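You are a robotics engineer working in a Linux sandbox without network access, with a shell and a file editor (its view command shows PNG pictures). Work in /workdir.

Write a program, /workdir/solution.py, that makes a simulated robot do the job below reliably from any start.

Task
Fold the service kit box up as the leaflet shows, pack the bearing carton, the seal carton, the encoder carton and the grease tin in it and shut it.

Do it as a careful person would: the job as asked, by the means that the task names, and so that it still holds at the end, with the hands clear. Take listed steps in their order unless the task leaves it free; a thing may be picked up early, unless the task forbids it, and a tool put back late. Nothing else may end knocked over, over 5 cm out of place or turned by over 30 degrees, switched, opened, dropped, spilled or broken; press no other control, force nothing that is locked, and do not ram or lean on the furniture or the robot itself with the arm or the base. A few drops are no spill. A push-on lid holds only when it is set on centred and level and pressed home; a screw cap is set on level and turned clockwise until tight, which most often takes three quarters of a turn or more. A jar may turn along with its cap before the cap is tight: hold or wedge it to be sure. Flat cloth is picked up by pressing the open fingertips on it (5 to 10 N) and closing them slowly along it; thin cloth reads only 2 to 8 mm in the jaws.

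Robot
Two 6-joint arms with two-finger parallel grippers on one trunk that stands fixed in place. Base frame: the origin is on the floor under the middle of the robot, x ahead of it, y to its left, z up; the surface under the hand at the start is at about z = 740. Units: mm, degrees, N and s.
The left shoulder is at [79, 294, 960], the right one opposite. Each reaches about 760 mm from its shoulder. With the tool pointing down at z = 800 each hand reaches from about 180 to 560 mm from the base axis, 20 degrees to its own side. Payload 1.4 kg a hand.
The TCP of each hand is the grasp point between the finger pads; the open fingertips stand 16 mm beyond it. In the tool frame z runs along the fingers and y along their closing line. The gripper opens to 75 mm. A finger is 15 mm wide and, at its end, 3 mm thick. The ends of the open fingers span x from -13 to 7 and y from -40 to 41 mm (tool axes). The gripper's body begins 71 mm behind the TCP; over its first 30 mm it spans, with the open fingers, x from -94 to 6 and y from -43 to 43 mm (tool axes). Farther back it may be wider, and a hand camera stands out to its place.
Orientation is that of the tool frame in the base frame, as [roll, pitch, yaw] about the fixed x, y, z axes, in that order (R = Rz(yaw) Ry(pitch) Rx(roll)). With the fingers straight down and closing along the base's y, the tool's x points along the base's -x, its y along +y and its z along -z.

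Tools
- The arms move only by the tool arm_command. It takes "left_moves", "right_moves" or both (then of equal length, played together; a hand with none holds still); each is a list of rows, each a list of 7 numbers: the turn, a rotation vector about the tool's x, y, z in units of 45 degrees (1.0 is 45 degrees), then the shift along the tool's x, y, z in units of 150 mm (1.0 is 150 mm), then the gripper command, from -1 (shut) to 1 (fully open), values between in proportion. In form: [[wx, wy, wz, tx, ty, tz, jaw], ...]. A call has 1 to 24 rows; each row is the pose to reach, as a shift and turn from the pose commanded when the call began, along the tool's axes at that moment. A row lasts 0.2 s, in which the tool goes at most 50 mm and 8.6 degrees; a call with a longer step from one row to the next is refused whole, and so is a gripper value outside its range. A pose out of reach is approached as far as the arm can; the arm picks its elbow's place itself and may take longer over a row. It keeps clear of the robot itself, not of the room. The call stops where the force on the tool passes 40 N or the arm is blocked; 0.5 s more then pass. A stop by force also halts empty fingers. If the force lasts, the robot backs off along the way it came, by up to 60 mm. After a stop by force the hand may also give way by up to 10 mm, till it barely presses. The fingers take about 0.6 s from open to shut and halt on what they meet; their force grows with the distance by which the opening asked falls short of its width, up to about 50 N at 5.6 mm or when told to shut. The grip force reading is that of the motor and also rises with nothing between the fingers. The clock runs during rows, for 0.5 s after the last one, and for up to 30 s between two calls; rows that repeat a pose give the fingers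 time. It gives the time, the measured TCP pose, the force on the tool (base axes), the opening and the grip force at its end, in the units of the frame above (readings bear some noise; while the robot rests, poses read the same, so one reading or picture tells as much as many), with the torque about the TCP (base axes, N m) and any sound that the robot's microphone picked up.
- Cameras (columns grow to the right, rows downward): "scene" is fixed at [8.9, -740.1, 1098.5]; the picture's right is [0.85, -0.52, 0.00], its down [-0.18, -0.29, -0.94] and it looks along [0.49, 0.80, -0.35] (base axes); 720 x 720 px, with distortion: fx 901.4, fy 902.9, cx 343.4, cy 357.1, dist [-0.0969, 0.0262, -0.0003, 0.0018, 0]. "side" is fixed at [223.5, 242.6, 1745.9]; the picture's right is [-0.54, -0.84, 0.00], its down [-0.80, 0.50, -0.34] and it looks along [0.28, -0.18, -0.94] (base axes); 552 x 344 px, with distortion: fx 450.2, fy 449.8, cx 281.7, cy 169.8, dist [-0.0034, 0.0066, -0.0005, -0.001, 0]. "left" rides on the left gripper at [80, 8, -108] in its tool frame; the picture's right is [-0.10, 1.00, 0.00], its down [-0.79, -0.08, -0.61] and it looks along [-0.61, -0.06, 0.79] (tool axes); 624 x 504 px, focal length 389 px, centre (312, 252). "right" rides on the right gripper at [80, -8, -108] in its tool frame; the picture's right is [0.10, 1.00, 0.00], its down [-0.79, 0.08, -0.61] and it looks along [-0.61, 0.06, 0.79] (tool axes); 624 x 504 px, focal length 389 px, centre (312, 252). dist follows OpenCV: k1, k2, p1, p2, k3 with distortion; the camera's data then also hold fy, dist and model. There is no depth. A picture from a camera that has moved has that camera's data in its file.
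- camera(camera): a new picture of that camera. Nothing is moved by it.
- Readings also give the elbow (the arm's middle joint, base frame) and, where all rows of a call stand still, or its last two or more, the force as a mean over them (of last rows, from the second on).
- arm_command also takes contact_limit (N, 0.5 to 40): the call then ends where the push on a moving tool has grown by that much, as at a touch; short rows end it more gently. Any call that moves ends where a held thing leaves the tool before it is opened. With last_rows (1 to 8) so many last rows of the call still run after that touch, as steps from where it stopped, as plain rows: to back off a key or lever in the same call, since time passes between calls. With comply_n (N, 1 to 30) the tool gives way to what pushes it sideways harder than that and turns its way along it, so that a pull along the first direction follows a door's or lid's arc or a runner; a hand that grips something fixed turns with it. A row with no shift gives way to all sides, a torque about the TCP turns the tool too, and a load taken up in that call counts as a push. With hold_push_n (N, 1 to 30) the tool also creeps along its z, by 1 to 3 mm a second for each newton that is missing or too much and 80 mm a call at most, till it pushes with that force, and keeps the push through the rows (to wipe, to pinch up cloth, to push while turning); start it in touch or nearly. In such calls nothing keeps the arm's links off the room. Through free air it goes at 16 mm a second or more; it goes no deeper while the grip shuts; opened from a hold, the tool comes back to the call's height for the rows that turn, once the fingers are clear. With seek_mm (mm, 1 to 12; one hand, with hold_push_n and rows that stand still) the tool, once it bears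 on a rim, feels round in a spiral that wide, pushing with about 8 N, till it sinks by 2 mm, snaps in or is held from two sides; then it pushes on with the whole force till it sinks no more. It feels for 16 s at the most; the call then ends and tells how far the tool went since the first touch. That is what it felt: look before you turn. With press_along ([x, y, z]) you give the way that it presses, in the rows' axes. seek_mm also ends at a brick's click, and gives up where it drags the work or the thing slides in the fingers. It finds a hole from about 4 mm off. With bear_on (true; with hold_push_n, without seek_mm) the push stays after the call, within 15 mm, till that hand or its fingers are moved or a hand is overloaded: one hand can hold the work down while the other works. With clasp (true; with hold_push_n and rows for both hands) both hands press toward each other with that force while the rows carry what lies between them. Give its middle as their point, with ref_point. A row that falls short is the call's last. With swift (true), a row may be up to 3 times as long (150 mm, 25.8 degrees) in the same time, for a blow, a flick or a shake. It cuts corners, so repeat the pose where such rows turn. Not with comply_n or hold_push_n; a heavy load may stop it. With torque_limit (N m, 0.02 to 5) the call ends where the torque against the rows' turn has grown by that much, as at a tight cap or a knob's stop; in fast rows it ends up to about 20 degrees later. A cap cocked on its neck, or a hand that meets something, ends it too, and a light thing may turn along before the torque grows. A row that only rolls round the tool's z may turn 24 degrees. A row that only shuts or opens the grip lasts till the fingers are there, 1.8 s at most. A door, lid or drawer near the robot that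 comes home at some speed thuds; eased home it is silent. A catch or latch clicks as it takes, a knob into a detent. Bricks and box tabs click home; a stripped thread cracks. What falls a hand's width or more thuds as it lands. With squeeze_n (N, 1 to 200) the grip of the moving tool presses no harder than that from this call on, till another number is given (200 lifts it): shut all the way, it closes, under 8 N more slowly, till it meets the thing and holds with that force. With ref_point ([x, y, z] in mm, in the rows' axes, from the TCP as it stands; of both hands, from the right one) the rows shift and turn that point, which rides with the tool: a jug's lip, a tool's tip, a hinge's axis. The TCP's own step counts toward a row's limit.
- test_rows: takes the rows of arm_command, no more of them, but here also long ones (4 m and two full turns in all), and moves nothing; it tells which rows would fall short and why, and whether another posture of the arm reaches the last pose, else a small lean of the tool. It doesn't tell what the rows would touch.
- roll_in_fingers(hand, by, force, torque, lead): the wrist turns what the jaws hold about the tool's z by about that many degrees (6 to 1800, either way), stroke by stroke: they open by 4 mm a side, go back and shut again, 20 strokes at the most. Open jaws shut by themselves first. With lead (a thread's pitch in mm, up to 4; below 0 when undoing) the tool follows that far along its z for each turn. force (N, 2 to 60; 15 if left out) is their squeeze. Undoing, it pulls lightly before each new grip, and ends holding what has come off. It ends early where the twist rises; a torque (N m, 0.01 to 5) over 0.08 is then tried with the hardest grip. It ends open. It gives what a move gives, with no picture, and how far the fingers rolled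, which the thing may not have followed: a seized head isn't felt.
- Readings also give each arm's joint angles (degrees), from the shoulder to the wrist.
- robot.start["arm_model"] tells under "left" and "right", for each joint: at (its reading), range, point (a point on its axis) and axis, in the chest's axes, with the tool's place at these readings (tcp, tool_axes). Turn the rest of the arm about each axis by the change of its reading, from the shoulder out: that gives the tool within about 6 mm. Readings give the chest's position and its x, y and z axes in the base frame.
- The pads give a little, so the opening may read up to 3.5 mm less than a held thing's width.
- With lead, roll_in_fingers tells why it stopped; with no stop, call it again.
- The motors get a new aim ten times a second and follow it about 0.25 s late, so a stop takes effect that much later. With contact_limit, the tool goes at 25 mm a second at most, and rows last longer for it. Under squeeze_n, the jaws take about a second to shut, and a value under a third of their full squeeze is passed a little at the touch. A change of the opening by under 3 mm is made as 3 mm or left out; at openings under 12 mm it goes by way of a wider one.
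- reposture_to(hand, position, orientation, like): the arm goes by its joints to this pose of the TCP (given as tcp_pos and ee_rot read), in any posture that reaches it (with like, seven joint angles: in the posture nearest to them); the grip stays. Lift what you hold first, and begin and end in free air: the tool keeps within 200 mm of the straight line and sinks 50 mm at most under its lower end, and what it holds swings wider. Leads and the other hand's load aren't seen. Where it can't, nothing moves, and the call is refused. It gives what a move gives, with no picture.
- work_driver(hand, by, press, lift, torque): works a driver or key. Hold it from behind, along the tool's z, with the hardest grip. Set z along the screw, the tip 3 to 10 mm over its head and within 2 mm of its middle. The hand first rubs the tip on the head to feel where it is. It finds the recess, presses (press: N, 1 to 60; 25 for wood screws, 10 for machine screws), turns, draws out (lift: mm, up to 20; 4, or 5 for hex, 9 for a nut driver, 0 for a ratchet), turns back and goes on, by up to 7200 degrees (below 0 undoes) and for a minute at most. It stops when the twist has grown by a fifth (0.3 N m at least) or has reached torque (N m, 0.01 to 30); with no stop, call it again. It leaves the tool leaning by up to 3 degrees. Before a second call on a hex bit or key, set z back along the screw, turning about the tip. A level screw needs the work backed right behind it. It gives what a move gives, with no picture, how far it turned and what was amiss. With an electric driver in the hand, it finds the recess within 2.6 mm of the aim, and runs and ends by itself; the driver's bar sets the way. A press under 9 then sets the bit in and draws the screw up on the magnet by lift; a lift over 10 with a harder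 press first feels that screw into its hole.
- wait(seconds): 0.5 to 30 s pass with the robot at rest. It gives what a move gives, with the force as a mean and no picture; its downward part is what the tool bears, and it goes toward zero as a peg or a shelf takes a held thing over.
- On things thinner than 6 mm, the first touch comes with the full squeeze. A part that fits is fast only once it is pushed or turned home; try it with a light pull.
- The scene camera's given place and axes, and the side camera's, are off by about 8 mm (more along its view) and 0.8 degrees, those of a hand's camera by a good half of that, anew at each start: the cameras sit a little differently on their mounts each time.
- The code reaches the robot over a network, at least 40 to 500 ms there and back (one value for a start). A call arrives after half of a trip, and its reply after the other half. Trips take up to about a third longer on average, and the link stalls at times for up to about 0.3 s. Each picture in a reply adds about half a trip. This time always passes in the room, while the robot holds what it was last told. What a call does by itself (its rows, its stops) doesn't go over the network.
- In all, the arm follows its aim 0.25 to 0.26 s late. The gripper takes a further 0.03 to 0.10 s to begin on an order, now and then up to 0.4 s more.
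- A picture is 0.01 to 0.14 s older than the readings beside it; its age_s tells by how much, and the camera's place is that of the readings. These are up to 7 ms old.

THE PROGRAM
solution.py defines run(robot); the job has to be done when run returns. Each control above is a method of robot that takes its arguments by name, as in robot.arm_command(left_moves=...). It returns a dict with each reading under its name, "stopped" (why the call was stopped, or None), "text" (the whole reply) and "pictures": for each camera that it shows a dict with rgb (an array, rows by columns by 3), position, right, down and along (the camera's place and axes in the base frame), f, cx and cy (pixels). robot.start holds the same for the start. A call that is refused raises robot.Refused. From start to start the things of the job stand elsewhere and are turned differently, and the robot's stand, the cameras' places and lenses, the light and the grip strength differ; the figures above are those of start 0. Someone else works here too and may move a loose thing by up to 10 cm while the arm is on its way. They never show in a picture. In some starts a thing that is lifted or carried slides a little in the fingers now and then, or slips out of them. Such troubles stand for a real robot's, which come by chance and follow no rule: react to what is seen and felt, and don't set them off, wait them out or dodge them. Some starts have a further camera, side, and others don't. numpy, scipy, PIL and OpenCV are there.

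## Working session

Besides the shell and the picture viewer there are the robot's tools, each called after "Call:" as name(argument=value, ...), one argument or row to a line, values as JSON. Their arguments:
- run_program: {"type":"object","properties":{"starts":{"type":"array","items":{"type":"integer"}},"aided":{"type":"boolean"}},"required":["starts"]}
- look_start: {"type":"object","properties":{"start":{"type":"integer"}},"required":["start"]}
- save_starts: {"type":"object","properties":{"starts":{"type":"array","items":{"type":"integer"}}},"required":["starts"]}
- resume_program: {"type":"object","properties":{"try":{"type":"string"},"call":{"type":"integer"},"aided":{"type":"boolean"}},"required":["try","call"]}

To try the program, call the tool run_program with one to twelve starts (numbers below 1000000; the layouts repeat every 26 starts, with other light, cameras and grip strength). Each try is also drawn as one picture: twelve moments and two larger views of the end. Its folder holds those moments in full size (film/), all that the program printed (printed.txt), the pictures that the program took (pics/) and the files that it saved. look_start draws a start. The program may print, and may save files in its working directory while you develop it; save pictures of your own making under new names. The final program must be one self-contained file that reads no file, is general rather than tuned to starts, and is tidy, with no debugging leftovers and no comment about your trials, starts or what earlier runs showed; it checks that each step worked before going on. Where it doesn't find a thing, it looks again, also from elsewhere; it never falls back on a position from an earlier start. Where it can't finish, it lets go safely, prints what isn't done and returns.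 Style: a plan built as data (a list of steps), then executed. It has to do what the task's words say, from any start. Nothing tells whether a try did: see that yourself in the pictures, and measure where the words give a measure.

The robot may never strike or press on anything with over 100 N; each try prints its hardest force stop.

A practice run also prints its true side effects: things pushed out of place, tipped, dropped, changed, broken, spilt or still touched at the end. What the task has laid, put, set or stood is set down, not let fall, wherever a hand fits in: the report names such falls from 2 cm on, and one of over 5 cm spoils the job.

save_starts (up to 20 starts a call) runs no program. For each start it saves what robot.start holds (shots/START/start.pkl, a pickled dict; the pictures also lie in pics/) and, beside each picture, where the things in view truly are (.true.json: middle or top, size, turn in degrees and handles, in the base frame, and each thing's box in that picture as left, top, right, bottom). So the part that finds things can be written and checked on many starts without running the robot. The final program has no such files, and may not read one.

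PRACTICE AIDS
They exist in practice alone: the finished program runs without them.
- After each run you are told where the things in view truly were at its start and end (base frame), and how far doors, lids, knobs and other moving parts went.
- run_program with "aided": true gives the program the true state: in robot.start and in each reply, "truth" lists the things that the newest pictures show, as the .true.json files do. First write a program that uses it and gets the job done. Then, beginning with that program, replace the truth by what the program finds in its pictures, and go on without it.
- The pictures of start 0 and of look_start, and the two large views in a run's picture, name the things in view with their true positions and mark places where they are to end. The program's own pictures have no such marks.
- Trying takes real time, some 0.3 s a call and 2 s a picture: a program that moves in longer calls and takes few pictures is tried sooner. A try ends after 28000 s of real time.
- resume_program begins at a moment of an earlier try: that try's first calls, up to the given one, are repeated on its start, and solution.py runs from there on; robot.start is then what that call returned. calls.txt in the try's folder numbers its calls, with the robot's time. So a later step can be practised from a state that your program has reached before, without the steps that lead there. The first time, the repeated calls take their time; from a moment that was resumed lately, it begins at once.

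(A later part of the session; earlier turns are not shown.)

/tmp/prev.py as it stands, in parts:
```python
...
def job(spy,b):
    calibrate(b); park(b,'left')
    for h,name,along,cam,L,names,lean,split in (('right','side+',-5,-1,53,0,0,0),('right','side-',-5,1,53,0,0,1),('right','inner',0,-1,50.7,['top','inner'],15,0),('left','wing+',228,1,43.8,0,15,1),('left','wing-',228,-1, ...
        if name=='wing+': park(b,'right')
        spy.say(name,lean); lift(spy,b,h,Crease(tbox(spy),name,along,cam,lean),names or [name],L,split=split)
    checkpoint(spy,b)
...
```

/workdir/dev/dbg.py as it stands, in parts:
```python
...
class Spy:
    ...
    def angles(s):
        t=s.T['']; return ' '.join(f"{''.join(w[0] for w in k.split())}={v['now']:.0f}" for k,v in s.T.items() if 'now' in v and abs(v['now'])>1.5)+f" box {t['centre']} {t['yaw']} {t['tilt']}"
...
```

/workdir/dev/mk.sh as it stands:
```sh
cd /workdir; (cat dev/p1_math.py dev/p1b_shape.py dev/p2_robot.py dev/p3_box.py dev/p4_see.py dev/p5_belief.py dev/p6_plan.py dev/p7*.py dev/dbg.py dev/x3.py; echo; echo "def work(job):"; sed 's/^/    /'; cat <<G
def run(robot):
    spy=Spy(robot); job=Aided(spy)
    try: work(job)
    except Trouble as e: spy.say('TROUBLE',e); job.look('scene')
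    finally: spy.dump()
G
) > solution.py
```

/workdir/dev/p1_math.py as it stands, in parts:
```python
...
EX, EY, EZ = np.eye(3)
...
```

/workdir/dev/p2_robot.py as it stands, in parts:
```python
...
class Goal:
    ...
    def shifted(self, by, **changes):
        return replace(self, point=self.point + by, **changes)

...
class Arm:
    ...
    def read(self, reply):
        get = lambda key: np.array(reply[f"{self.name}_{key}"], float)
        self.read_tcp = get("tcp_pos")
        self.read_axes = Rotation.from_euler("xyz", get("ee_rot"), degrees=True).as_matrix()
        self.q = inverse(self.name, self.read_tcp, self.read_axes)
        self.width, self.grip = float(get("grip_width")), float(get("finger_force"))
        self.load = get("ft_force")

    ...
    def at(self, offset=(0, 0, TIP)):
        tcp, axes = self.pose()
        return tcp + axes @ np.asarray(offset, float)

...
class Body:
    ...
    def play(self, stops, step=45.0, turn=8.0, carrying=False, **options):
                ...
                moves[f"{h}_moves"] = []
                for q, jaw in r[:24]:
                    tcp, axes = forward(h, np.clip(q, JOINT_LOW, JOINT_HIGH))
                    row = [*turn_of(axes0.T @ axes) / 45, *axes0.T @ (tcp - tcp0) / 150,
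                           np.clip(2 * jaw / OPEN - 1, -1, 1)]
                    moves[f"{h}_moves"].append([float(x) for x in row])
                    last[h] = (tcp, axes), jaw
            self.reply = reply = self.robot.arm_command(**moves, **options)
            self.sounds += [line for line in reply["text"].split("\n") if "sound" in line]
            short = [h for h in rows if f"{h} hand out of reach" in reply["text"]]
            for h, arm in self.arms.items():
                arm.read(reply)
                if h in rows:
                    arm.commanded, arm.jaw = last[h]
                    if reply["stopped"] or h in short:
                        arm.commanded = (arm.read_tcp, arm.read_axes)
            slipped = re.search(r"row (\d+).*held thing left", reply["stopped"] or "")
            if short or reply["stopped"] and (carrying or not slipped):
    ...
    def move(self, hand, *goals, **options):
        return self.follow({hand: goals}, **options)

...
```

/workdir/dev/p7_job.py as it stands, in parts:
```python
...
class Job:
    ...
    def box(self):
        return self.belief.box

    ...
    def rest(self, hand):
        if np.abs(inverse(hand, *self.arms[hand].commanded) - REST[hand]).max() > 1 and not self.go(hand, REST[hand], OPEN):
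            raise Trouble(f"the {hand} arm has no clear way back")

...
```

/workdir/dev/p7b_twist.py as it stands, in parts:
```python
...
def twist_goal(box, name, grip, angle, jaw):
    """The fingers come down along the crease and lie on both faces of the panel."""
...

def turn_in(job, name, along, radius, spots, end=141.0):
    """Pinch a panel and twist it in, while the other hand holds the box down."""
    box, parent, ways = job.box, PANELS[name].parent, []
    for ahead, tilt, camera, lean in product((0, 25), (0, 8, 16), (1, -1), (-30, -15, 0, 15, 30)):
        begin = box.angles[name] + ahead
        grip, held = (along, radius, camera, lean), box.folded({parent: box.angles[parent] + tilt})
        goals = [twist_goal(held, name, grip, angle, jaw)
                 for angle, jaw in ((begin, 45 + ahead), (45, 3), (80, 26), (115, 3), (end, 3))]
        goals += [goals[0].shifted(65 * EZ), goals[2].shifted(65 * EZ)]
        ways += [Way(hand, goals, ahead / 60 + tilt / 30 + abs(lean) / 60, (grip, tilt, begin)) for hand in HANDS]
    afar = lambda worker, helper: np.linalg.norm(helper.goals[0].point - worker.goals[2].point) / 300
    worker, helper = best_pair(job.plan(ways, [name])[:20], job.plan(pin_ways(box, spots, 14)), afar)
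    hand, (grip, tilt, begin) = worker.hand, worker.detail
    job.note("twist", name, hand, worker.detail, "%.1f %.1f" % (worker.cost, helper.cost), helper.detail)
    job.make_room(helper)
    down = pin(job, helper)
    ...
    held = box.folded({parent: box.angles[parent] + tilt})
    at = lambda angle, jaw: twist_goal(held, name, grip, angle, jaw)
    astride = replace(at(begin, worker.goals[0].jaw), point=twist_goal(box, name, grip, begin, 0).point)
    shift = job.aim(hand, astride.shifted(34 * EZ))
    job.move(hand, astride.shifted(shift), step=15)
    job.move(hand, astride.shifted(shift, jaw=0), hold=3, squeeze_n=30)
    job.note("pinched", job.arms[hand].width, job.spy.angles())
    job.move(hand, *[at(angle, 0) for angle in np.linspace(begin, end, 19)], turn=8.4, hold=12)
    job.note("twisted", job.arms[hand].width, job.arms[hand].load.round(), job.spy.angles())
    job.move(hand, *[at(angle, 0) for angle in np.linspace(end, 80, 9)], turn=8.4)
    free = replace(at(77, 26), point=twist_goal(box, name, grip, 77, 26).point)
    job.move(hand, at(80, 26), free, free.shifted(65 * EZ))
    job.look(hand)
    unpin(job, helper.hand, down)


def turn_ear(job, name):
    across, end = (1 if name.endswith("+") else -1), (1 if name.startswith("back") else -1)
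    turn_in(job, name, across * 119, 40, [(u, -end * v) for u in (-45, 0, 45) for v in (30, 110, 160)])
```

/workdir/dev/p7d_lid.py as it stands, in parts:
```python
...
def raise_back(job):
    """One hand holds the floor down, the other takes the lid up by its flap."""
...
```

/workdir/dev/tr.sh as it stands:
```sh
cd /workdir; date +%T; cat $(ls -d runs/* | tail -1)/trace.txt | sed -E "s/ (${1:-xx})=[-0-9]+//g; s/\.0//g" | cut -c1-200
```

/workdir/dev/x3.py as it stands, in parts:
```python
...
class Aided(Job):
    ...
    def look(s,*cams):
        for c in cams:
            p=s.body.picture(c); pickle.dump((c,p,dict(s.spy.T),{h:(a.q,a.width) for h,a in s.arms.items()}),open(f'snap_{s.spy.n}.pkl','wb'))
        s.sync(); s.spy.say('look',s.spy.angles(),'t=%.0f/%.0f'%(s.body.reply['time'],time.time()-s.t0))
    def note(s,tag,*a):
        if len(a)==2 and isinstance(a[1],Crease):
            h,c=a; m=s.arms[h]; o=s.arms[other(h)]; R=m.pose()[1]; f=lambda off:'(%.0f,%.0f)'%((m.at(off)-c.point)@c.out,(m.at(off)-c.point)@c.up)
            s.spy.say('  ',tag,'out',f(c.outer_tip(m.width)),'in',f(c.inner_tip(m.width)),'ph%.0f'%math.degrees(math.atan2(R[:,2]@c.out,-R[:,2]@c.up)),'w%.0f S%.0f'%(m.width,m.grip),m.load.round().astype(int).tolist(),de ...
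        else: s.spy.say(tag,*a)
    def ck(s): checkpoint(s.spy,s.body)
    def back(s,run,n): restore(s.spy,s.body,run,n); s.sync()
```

View /workdir/tmp/leaf19.png

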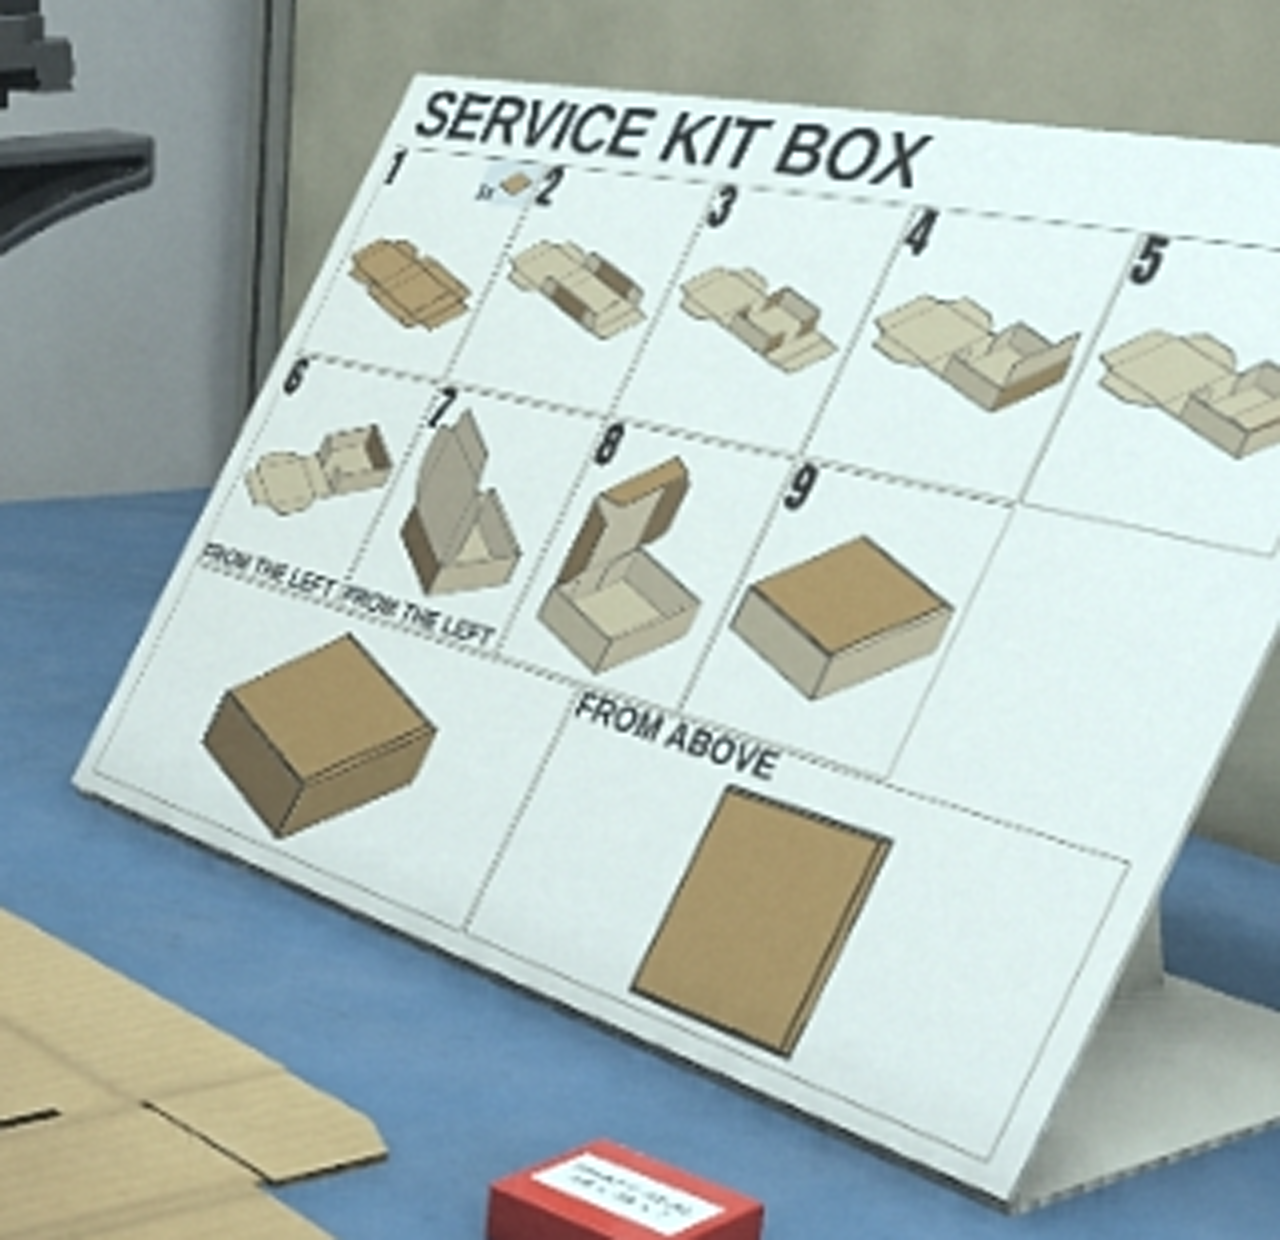

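```bash
cd /workdir; ls runs/053_start17 runs/053_start17/film runs/054_start17/pics; bash dev/tr.sh; cat shots/17/pics/000_scene.true.json | head -c 5000
```

```text
runs/053_start17:
calls.txt
ck_370.pkl
film
film.png
log.pkl
pics
printed.txt
snap_344.pkl
snap_355.pkl
snap_357.pkl
snap_368.pkl
snap_370.pkl
solution.py
trace.txt

runs/053_start17/film:
00_371s.png
01_391s.png
02_413s.png
03_436s.png
04_459s.png
05_484s.png
06_540s.png
07_572s.png
08_580s.png
09_610s.png
10_626s.png
11_626s.png

runs/054_start17/pics:
431_scene.json
431_scene.png
435_left.json
435_left.png
446_left.json
446_left.png
451_scene.json
451_scene.png
03:58:38
370 raise left ((25, -1, 30), 60, 15) 2.8 0.2 (0, 0)
374 look lbe=79 llw=81 ls=90 lfe=90 fw=90 wt=80 iw=99 lf=68 rs=89 rfe=90 rbe=78 rlw=85 box [395, -105, 741] 2 0 t=638/8
383 raised [ 4. -3. -6.] lbe=80 llw=81 bw=24 ls=88 l=47 lfe=90 fw=90 wt=80 iw=99 lf=38 rs=88 rfe=90 rbe=80 rlw=85 box [395, -105, 742] 2 0
385 look lbe=80 llw=81 bw=6 ls=89 l=21 lfe=90 fw=90 wt=80 iw=99 lf=57 rs=89 rfe=90 rbe=79 rlw=85 box [395, -105, 741] 2 0 t=654/18
389 look lbe=80 llw=81 bw=6 ls=89 l=21 lfe=90 fw=90 wt=80 iw=99 lf=57 rs=89 rfe=90 rbe=79 rlw=85 box [395, -105, 741] 2 0 t=661/21
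389 CHECKPOINT 389
{"time_s": 0.0, "things": [{"name": "service kit box", "centre": [391.0, -77.0, 741.0], "size": [183.0, 163.0, 3.0], "yaw": 0.0, "tilt": 0, "foot_top_z": [740.0, 743.0], "box": [304, 358, 445, 420]}, {"name": "bearing carton", "centre": [302.0, -438.0, 748.0], "size": [44.0, 44.0, 17.0], "yaw": 109.0, "tilt": 0, "foot_top_z": [740.0, 757.0], "box": [223, 513, 269, 558]}, {"name": "service kit box inside", "top": [391.0, -75.0, 743.0], "size": [156.0, 126.0], "yaw": 0.0}, {"name": "seal carton", "centre": [438.0, -441.0, 748.0], "size": [50.0, 46.0, 16.0], "yaw": -105.0, "tilt": 0, "foot_top_z": [740.0, 756.0], "box": [345, 527, 407, 582]}, {"name": "encoder carton", "centre": [551.0, 367.0, 749.0], "size": [62.0, 46.0, 19.0], "yaw": 67.0, "tilt": 0, "foot_top_z": [740.0, 759.0], "box": [470, 279, 504, 300]}, {"name": "grease tin", "centre": [265.0, 311.0, 749.0], "size": [46.0, 46.0, 18.0], "yaw": 45.0, "tilt": 0, "foot_top_z": [740.0, 758.0], "box": [330, 282, 353, 297]}, {"name": "service kit box left back ear", "centre": [273.0, 31.0, 741.0], "handles": [[283.0, 54.0, 741.0]], "moves": "turns", "axis": [1.0, 0.0, 0.0], "pivot": [272.0, 2.0, 741.0], "now": 0.0, "shut_open": [90.0, 0.0], "box": [297, 342, 334, 359]}, {"name": "service kit box left lid wing", "centre": [284.0, 138.0, 741.0], "handles": [[267.0, 151.0, 741.0]], "moves": "turns", "axis": [0.0, 1.0, 0.0], "pivot": [304.0, 135.0, 741.0], "now": 0.0, "shut_open": [90.0, 0.0], "box": [319, 313, 352, 345]}, {"name": "service kit box back wall", "centre": [391.0, 31.0, 741.0], "moves": "turns", "axis": [1.0, 0.0, 0.0], "pivot": [391.0, 5.0, 741.0], "now": -0.0, "shut_open": [90.0, 0.0], "box": [329, 345, 445, 368]}, {"name": "service kit box left side", "centre": [272.0, -76.0, 741.0], "moves":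 "turns", "axis": [0.0, 1.0, 0.0], "pivot": [299.0, -77.0, 741.0], "now": 0.0, "shut_open": [90.0, 0.0], "box": [269, 356, 328, 408]}, {"name": "service kit box lid", "centre": [391.0, 134.0, 741.0], "moves": "turns", "axis": [1.0, 0.0, 0.0], "pivot": [391.0, 58.0, 741.0], "now": 0.0, "shut_open": [90.0, 0.0], "box": [337, 312, 448, 353]}, {"name": "service kit box left front ear", "centre": [272.0, -184.0, 741.0], "handles": [[283.0, -207.0, 741.0]], "moves": "turns", "axis": [-1.0, 0.0, 0.0], "pivot": [272.0, -155.0, 741.0], "now": -0.0, "shut_open": [90.0, 0.0], "box": [262, 403, 303, 430]}, {"name": "service kit box front wall", "centre": [390.0, -185.0, 741.0], "moves": "turns", "axis": [-1.0, 0.0, 0.0], "pivot": [390.0, -158.0, 741.0], "now": -0.0, "shut_open": [90.0, 0.0], "box": [295, 408, 438, 442]}, {"name": "service kit box wall top", "centre": [390.0, -215.0, 741.0], "moves": "turns", "axis": [-1.0, 0.0, 0.0], "pivot": [390.0, -211.0, 741.0], "now": -0.0, "shut_open": [90.0, 0.0], "box": [296, 427, 433, 443]}, {"name": "service kit box inner wall", "centre": [390.0, -244.0, 741.0], "handles": [[390.0, -262.0, 741.0]], "moves": "turns", "axis": [-1.0, 0.0, 0.0], "pivot": [390.0, -218.0, 741.0], "now": -0.0, "shut_open": [90.0, 0.0], "box": [288, 430, 433, 467]}, {"name": "service kit box lid flap", "centre": [391.0, 233.0, 741.0], "handles": [[391.0, 248.0, 741.0]], "moves": "turns", "axis": [1.0, 0.0, 0.0], "pivot": [391.0, 211.0, 741.0], "now": 0.0, "shut_open": [90.0, 0.0], "box": [356, 304, 445, 318]}]}
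```

View /workdir/tmp/lay.png

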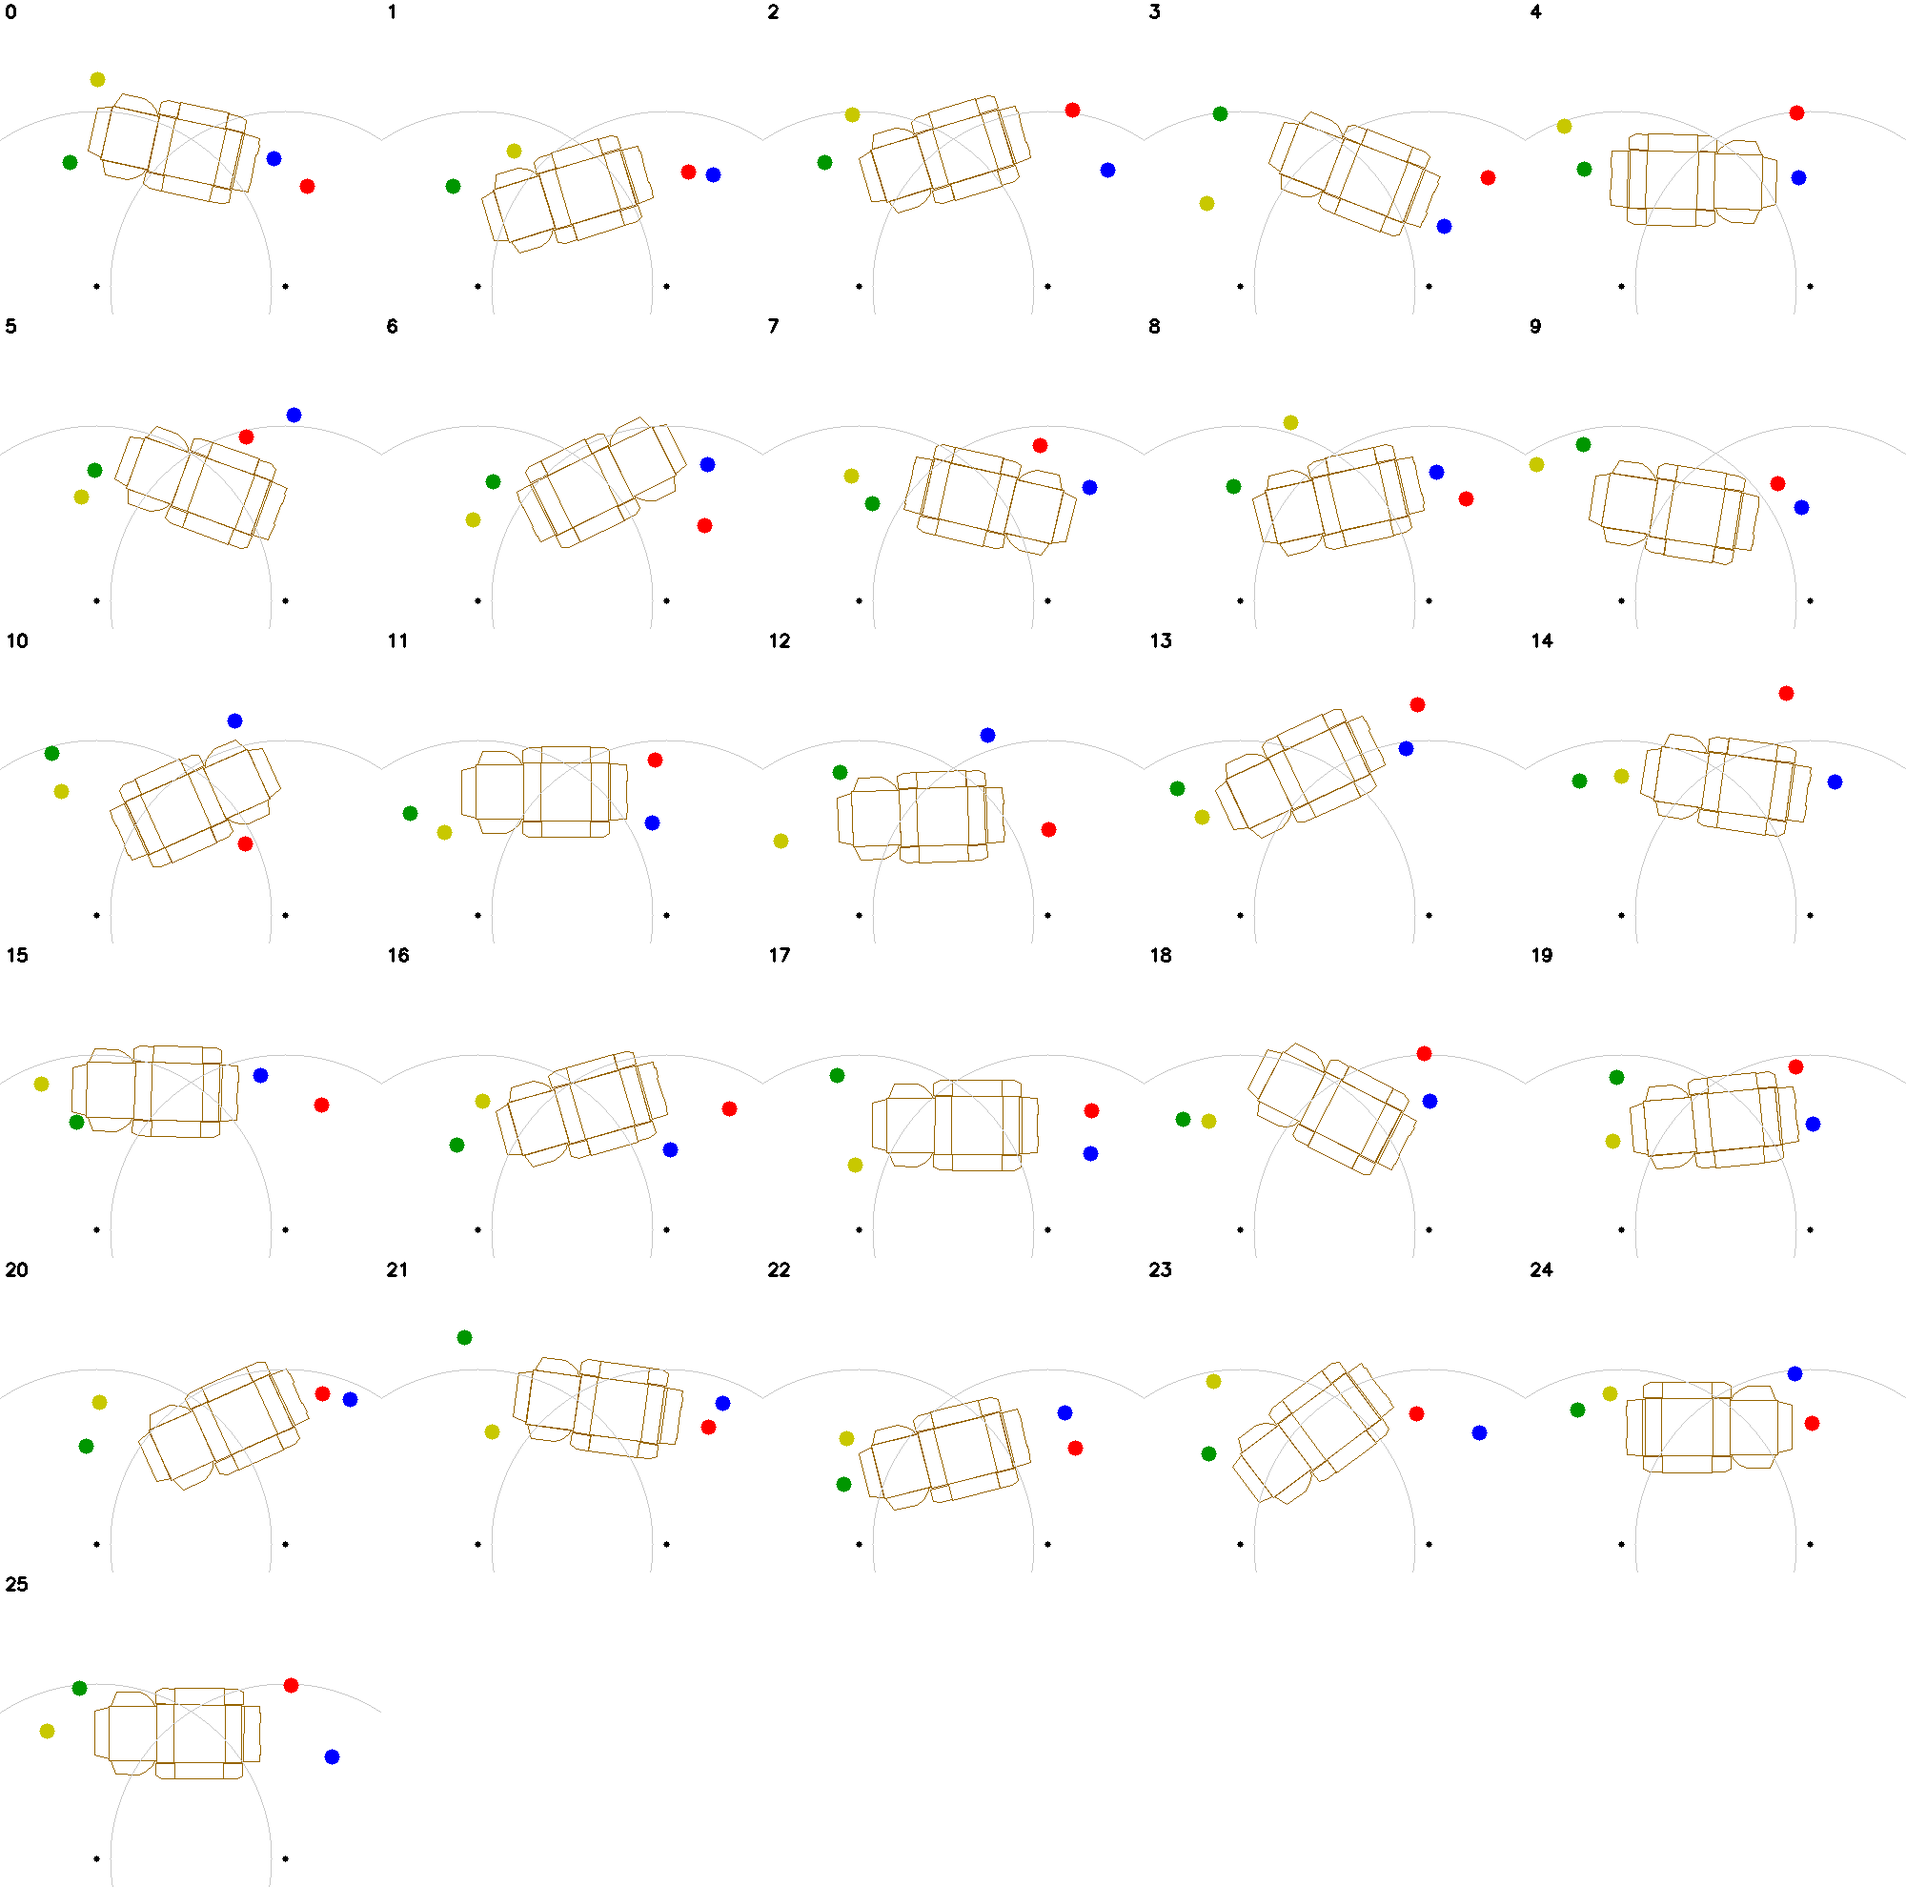

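```bash
cd /workdir; python3 - <<'E'
import re
p='dev/p7b_twist.py'; s=open(p).read()
s=s.replace("def turn_in(job, name, along, radius, spots, end=141.0):","def turn_in(job, name, along, radius, spots, end=158.0):")
s=s.replace("for ahead, tilt, camera, lean in product((0, 25), (0, 8, 16), (1, -1), (-30, -15, 0, 15, 30)):","rest = 0.65 * (end - 17)\n    for ahead, tilt, camera, lean in product((0, 25), (0, 8, 16), (1, -1), (-30, -15, 0, 15, 30)):")
s=s.replace("((begin, 45 + ahead), (45, 3), (80, 26), (115, 3), (end, 3))","((begin, 45 + ahead), (max(begin, 45), 3), (rest, 26), (115, 3), (end, 3))")
s=s.replace("np.linspace(end, 80, 9)], turn=8.4)","np.linspace(end, rest + 18, 7)], turn=8.4)\n    job.note('back', job.spy.angles())")
s=s.replace("free = replace(at(77, 26), point=twist_goal(box, name, grip, 77, 26).point)","free = replace(at(rest, 26), point=twist_goal(box, name, grip, rest, 26).point)")
s=s.replace("job.move(hand, at(80, 26), free, free.shifted(65 * EZ))","job.move(hand, at(rest + 18, 26), at(rest + 18, 26), free)\n    job.look(hand)\n    job.move(hand, free.shifted(65 * EZ))")
s=s.replace("job.note(\"twisted\"","job.look(hand); job.note(\"twisted\"")
s=s.replace("for v in (30, 110, 160)])","for v in ((0, 30) if job.box.angles['front'] > 5 else (30, 110, 160))])")
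open(p,'w').write(s)
p='dev/p2_robot.py'; s=open(p).read()
s=s.replace('''[line for line in reply["text"].split("\\n") if "sound" in line]''','''re.findall(r"click|thud|crack", "".join(re.findall(r"heard:.*", reply["text"])))''')
open(p,'w').write(s)
E
cat > tmp/body.txt <<'E'
job.back('053',370)
turn_ear(job,'back ear-')
turn_ear(job,'back ear+')
job.rest('left'); job.rest('right'); job.look('scene')
job.ck()
raise_back(job)
job.rest('left'); job.rest('right'); job.look('scene')
job.ck()
E
bash dev/mk.sh < tmp/body.txt; OMP_NUM_THREADS=1 python3 dev/fake.py 17 053 370
```

```text
370 TROUBLE the two hands do not both get there
 2 s
```

```bash
cd /workdir; sed -i "s/for u in (-45, 0, 45) for v in ((0, 30) if job.box.angles\['front'\] > 5 else (30, 110, 160))\])/for u in (-45, 0, 45) for v in ((0, 30, -160, -200, -240) if job.box.angles['front'] > 5 else (30, 110, 160))])/" dev/p7b_twist.py; bash dev/mk.sh < tmp/body.txt; OMP_NUM_THREADS=1 python3 dev/fake.py 17 053 370
```

```text
370 twist back ear- right ((-119, 40, -1, 0), 8, np.float64(78.7)) 0.9 0.5 (0, 240)
377 pinched 0.0 lbe=79 llw=81 ls=90 lfe=90 fw=90 wt=80 iw=99 lf=68 rs=89 rfe=90 rbe=78 rlw=85 box [395.0, -105.0, 742.0] 2.0 0
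380 twisted 0.0 [0. 0. 0.] lbe=79 llw=81 ls=90 lfe=90 fw=90 wt=80 iw=99 lf=68 rs=89 rfe=90 rbe=78 rlw=85 box [395.0, -105.0, 742.0] 2.0 0
381 back lbe=79 llw=81 ls=90 lfe=90 fw=90 wt=80 iw=99 lf=68 rs=89 rfe=90 rbe=78 rlw=85 box [395.0, -105.0, 742.0] 2.0 0
386 twist back ear+ right ((119, 40, 1, 15), 8, np.float64(78.2)) 0.9 0.2 (0, 240)
394 pinched 0.0 lbe=79 llw=81 ls=90 lfe=90 fw=90 wt=80 iw=99 lf=68 rs=89 rfe=90 rbe=78 rlw=85 box [395.0, -105.0, 742.0] 2.0 0
397 twisted 0.0 [0. 0. 0.] lbe=79 llw=81 ls=90 lfe=90 fw=90 wt=80 iw=99 lf=68 rs=89 rfe=90 rbe=78 rlw=85 box [395.0, -105.0, 742.0] 2.0 0
398 back lbe=79 llw=81 ls=90 lfe=90 fw=90 wt=80 iw=99 lf=68 rs=89 rfe=90 rbe=78 rlw=85 box [395.0, -105.0, 742.0] 2.0 0
406 CHECKPOINT 406
406 raise left ((25, -1, 30), 60, 15) 2.8 0.2 (0, 0)
415 raised [ 0. -0. -0.] lbe=79 llw=81 ls=90 lfe=90 fw=90 wt=80 iw=99 lf=68 rs=89 rfe=90 rbe=78 rlw=85 box [395.0, -105.0, 742.0] 2.0 0
421 CHECKPOINT 421
 10 s
```

Call:
resume_program(
  try="053_start17",
  call=370,
  aided=true,
)

```text
start 17: the program ran to its end; ended at 731 s after 58 calls; force stops 0; side effects: none; picture: runs/055_start17/film.png
truly, at the start (base frame, mm): service kit box middle [391.0, -77.0, 741.0], turned 0.0 degrees; bearing carton middle [302.0, -438.0, 748.0], turned 109.0 degrees; service kit box inside top [391.0, -75.0, 743.0], turned 0.0 degrees; seal carton middle [438.0, -441.0, 748.0], turned -105.0 degrees; encoder carton middle [551.0, 367.0, 749.0], turned 67.0 degrees; grease tin middle [265.0, 311.0, 749.0], turned 45.0 degrees; service kit box left back ear middle [273.0, 31.0, 741.0], turned to 0.0 degrees (shut 90.0, open 0.0); service kit box left lid wing middle [284.0, 138.0, 741.0], turned to 0.0 degrees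 (shut 90.0, open 0.0); service kit box back wall middle [391.0, 31.0, 741.0], turned to -0.0 degrees (shut 90.0, open 0.0); service kit box left side middle [272.0, -76.0, 741.0], turned to 0.0 degrees (shut 90.0, open 0.0); service kit box lid middle [391.0, 134.0, 741.0], turned to 0.0 degrees (shut 90.0, open 0.0); service kit box left front ear middle [272.0, -184.0, 741.0], turned to -0.0 degrees (shut 90.0, open 0.0); service kit box front wall middle [390.0, -185.0, 741.0], turned to -0.0 degrees (shut 90.0, open 0.0); service kit box wall top middle [390.0, -215.0, 741.0], turned to -0.0 degrees (shut 90.0, open 0.0); service kit box inner wall middle [390.0, -244.0, 741.0], turned to -0.0 degrees (shut 90.0, open 0.0); service kit box lid flap middle [391.0, 233.0, 741.0], turned to 0.0 degrees (shut 90.0, open 0.0)
truly, at the end (base frame, mm): service kit box middle [395.0, -105.0, 741.0], turned 2.0 degrees; bearing carton middle [302.0, -438.0, 748.0], turned 109.0 degrees; service kit box inside top [395.0, -104.0, 743.0], turned 2.0 degrees; seal carton middle [438.0, -441.0, 748.0], turned -105.0 degrees; encoder carton middle [551.0, 367.0, 749.0], turned 67.0 degrees; grease tin middle [265.0, 311.0, 749.0], turned 45.0 degrees; service kit box lid flap middle [385.0, 178.0, 822.0], turned to 62.9 degrees (shut 90.0, open 0.0); service kit box wall top middle [398.0, -184.0, 795.0], turned to 80.4 degrees (shut 90.0, open 0.0); service kit box front wall middle [398.0, -187.0, 768.0], turned to 89.6 degrees (shut 90.0, open 0.0); service kit box inner wall middle [398.0, -180.0, 770.0], turned to 98.8 degrees (shut 90.0, open 0.0); service kit box left lid wing middle [298.0, 95.0, 799.0], turned to 80.9 degrees (shut 90.0, open 0.0); service kit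 box lid middle [388.0, 100.0, 779.0], turned to -0.5 degrees (shut 90.0, open 0.0); service kit box left side middle [304.0, -109.0, 768.0], turned to 91.1 degrees (shut 90.0, open 0.0); service kit box right lid wing middle [477.0, 101.0, 799.0], turned to 84.9 degrees (shut 90.0, open 0.0); service kit box right side middle [487.0, -102.0, 768.0], turned to 90.6 degrees (shut 90.0, open 0.0); service kit box left back ear middle [331.0, -29.0, 767.0], turned to 90.1 degrees (shut 90.0, open 0.0)
truly, parts that move: service kit box left back ear turns from 90 (shut) to 0 (open) degrees: 0 at the start, 0 to 154.9 on the way, 90.1 at the end; service kit box left lid wing turns from 90 (shut) to 0 (open) degrees: 0 at the start, 0 to 81 on the way, 80.9 at the end; service kit box back wall turns from 90 (shut) to 0 (open) degrees: -0 at the start, -0.5 to 50.6 on the way, 16.9 at the end; service kit box left side turns from 90 (shut) to 0 (open) degrees: 0 at the start, 0 to 91.5 on the way, 91.1 at the end; service kit box lid turns from 90 (shut) to 0 (open) degrees: 0 at the start, -0.5 to 11.8 on the way, -0.5 at the end; service kit box left front ear turns from 90 (shut) to 0 (open) degrees: -0 at the start, -0 to 89.6 on the way, 89.6 at the end; service kit box front wall turns from 90 (shut) to 0 (open) degrees: -0 at the start, -0 to 89.6 on the way, 89.6 at the end; service kit box wall top turns from 90 (shut) to 0 (open) degrees: -0 at the start, -0 to 80.4 on the way, 80.4 at the end
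```

```bash
cd /workdir; bash dev/tr.sh 'lfe|rfe|fw|wt|iw|llw|rlw'
```

```text
04:02:25
370 twist back ear- right ((-119, 40, -1, 0), 8, np.float64(78.7)) 0.9 0.5 (0, 240)
374 look lbe=79 ls=90 lf=68 rs=89 rbe=78 box [395, -105, 742] 2 0 t=636/6
379 pinched 2.2 lbe=80 ls=90 lf=68 rs=89 rbe=78 box [395, -105, 742] 2 0
382 look lbe=155 bw=5 ls=92 lf=68 rs=89 rbe=78 box [395, -105, 749] 2 5 t=651/15
382 twisted 2.9 [-0. -0.  4.] lbe=155 bw=5 ls=92 lf=68 rs=89 rbe=78 box [395, -105, 749] 2 5
383 back lbe=111 bw=2 ls=91 lf=68 rs=89 rbe=78 box [395, -105, 744] 2 2
385 look lbe=90 ls=91 lf=68 rs=89 rbe=78 box [395, -105, 742] 2 0 t=655/17
387 look lbe=90 ls=91 lf=68 rs=89 rbe=78 box [395, -105, 742] 2 0 t=657/18
388 twist back ear+ right ((119, 40, 1, 15), 8, np.float64(78.2)) 0.9 0.2 (0, 240)
393 look lbe=90 ls=91 lf=68 rs=89 rbe=78 box [395, -105, 742] 2 0 t=668/25
398 pinched 2.2 lbe=90 ls=91 lf=68 rs=89 rbe=78 box [395, -105, 742] 2 0
401 look lbe=90 bw=4 ls=91 lf=68 rs=92 rbe=156 box [395, -105, 748] 2 4 t=684/33
401 twisted 2.9 [-1. -1.  5.] lbe=90 bw=4 ls=91 lf=68 rs=92 rbe=156 box [395, -105, 748] 2 4
402 back lbe=90 ls=91 lf=68 rs=91 rbe=110 box [395, -105, 743] 2 1
404 look lbe=90 ls=91 lf=68 rs=91 rbe=91 box [395, -105, 742] 2 0 t=688/35
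406 look lbe=90 ls=91 lf=68 rs=91 rbe=91 box [395, -105, 742] 2 0 t=689/36
410 look lbe=90 ls=91 lf=68 rs=91 rbe=91 box [395, -105, 742] 2 0 t=696/39
410 CHECKPOINT 410
410 raise left ((25, -1, 30), 60, 15) 2.8 0.2 (0, 0)
414 look lbe=90 ls=91 lf=68 rs=91 rbe=91 box [395, -105, 741] 2 0 t=709/48
422 raised [-4.  7. -4.] lbe=90 bw=51 ls=91 l=11 lf=50 rs=91 rbe=91 box [395, -105, 741] 2 0
424 look lbe=90 bw=17 ls=91 lf=63 rs=91 rbe=91 box [395, -105, 741] 2 0 t=724/56
428 look lbe=90 bw=17 ls=91 lf=63 rs=91 rbe=91 box [395, -105, 741] 2 0 t=730/59
428 CHECKPOINT 428
```

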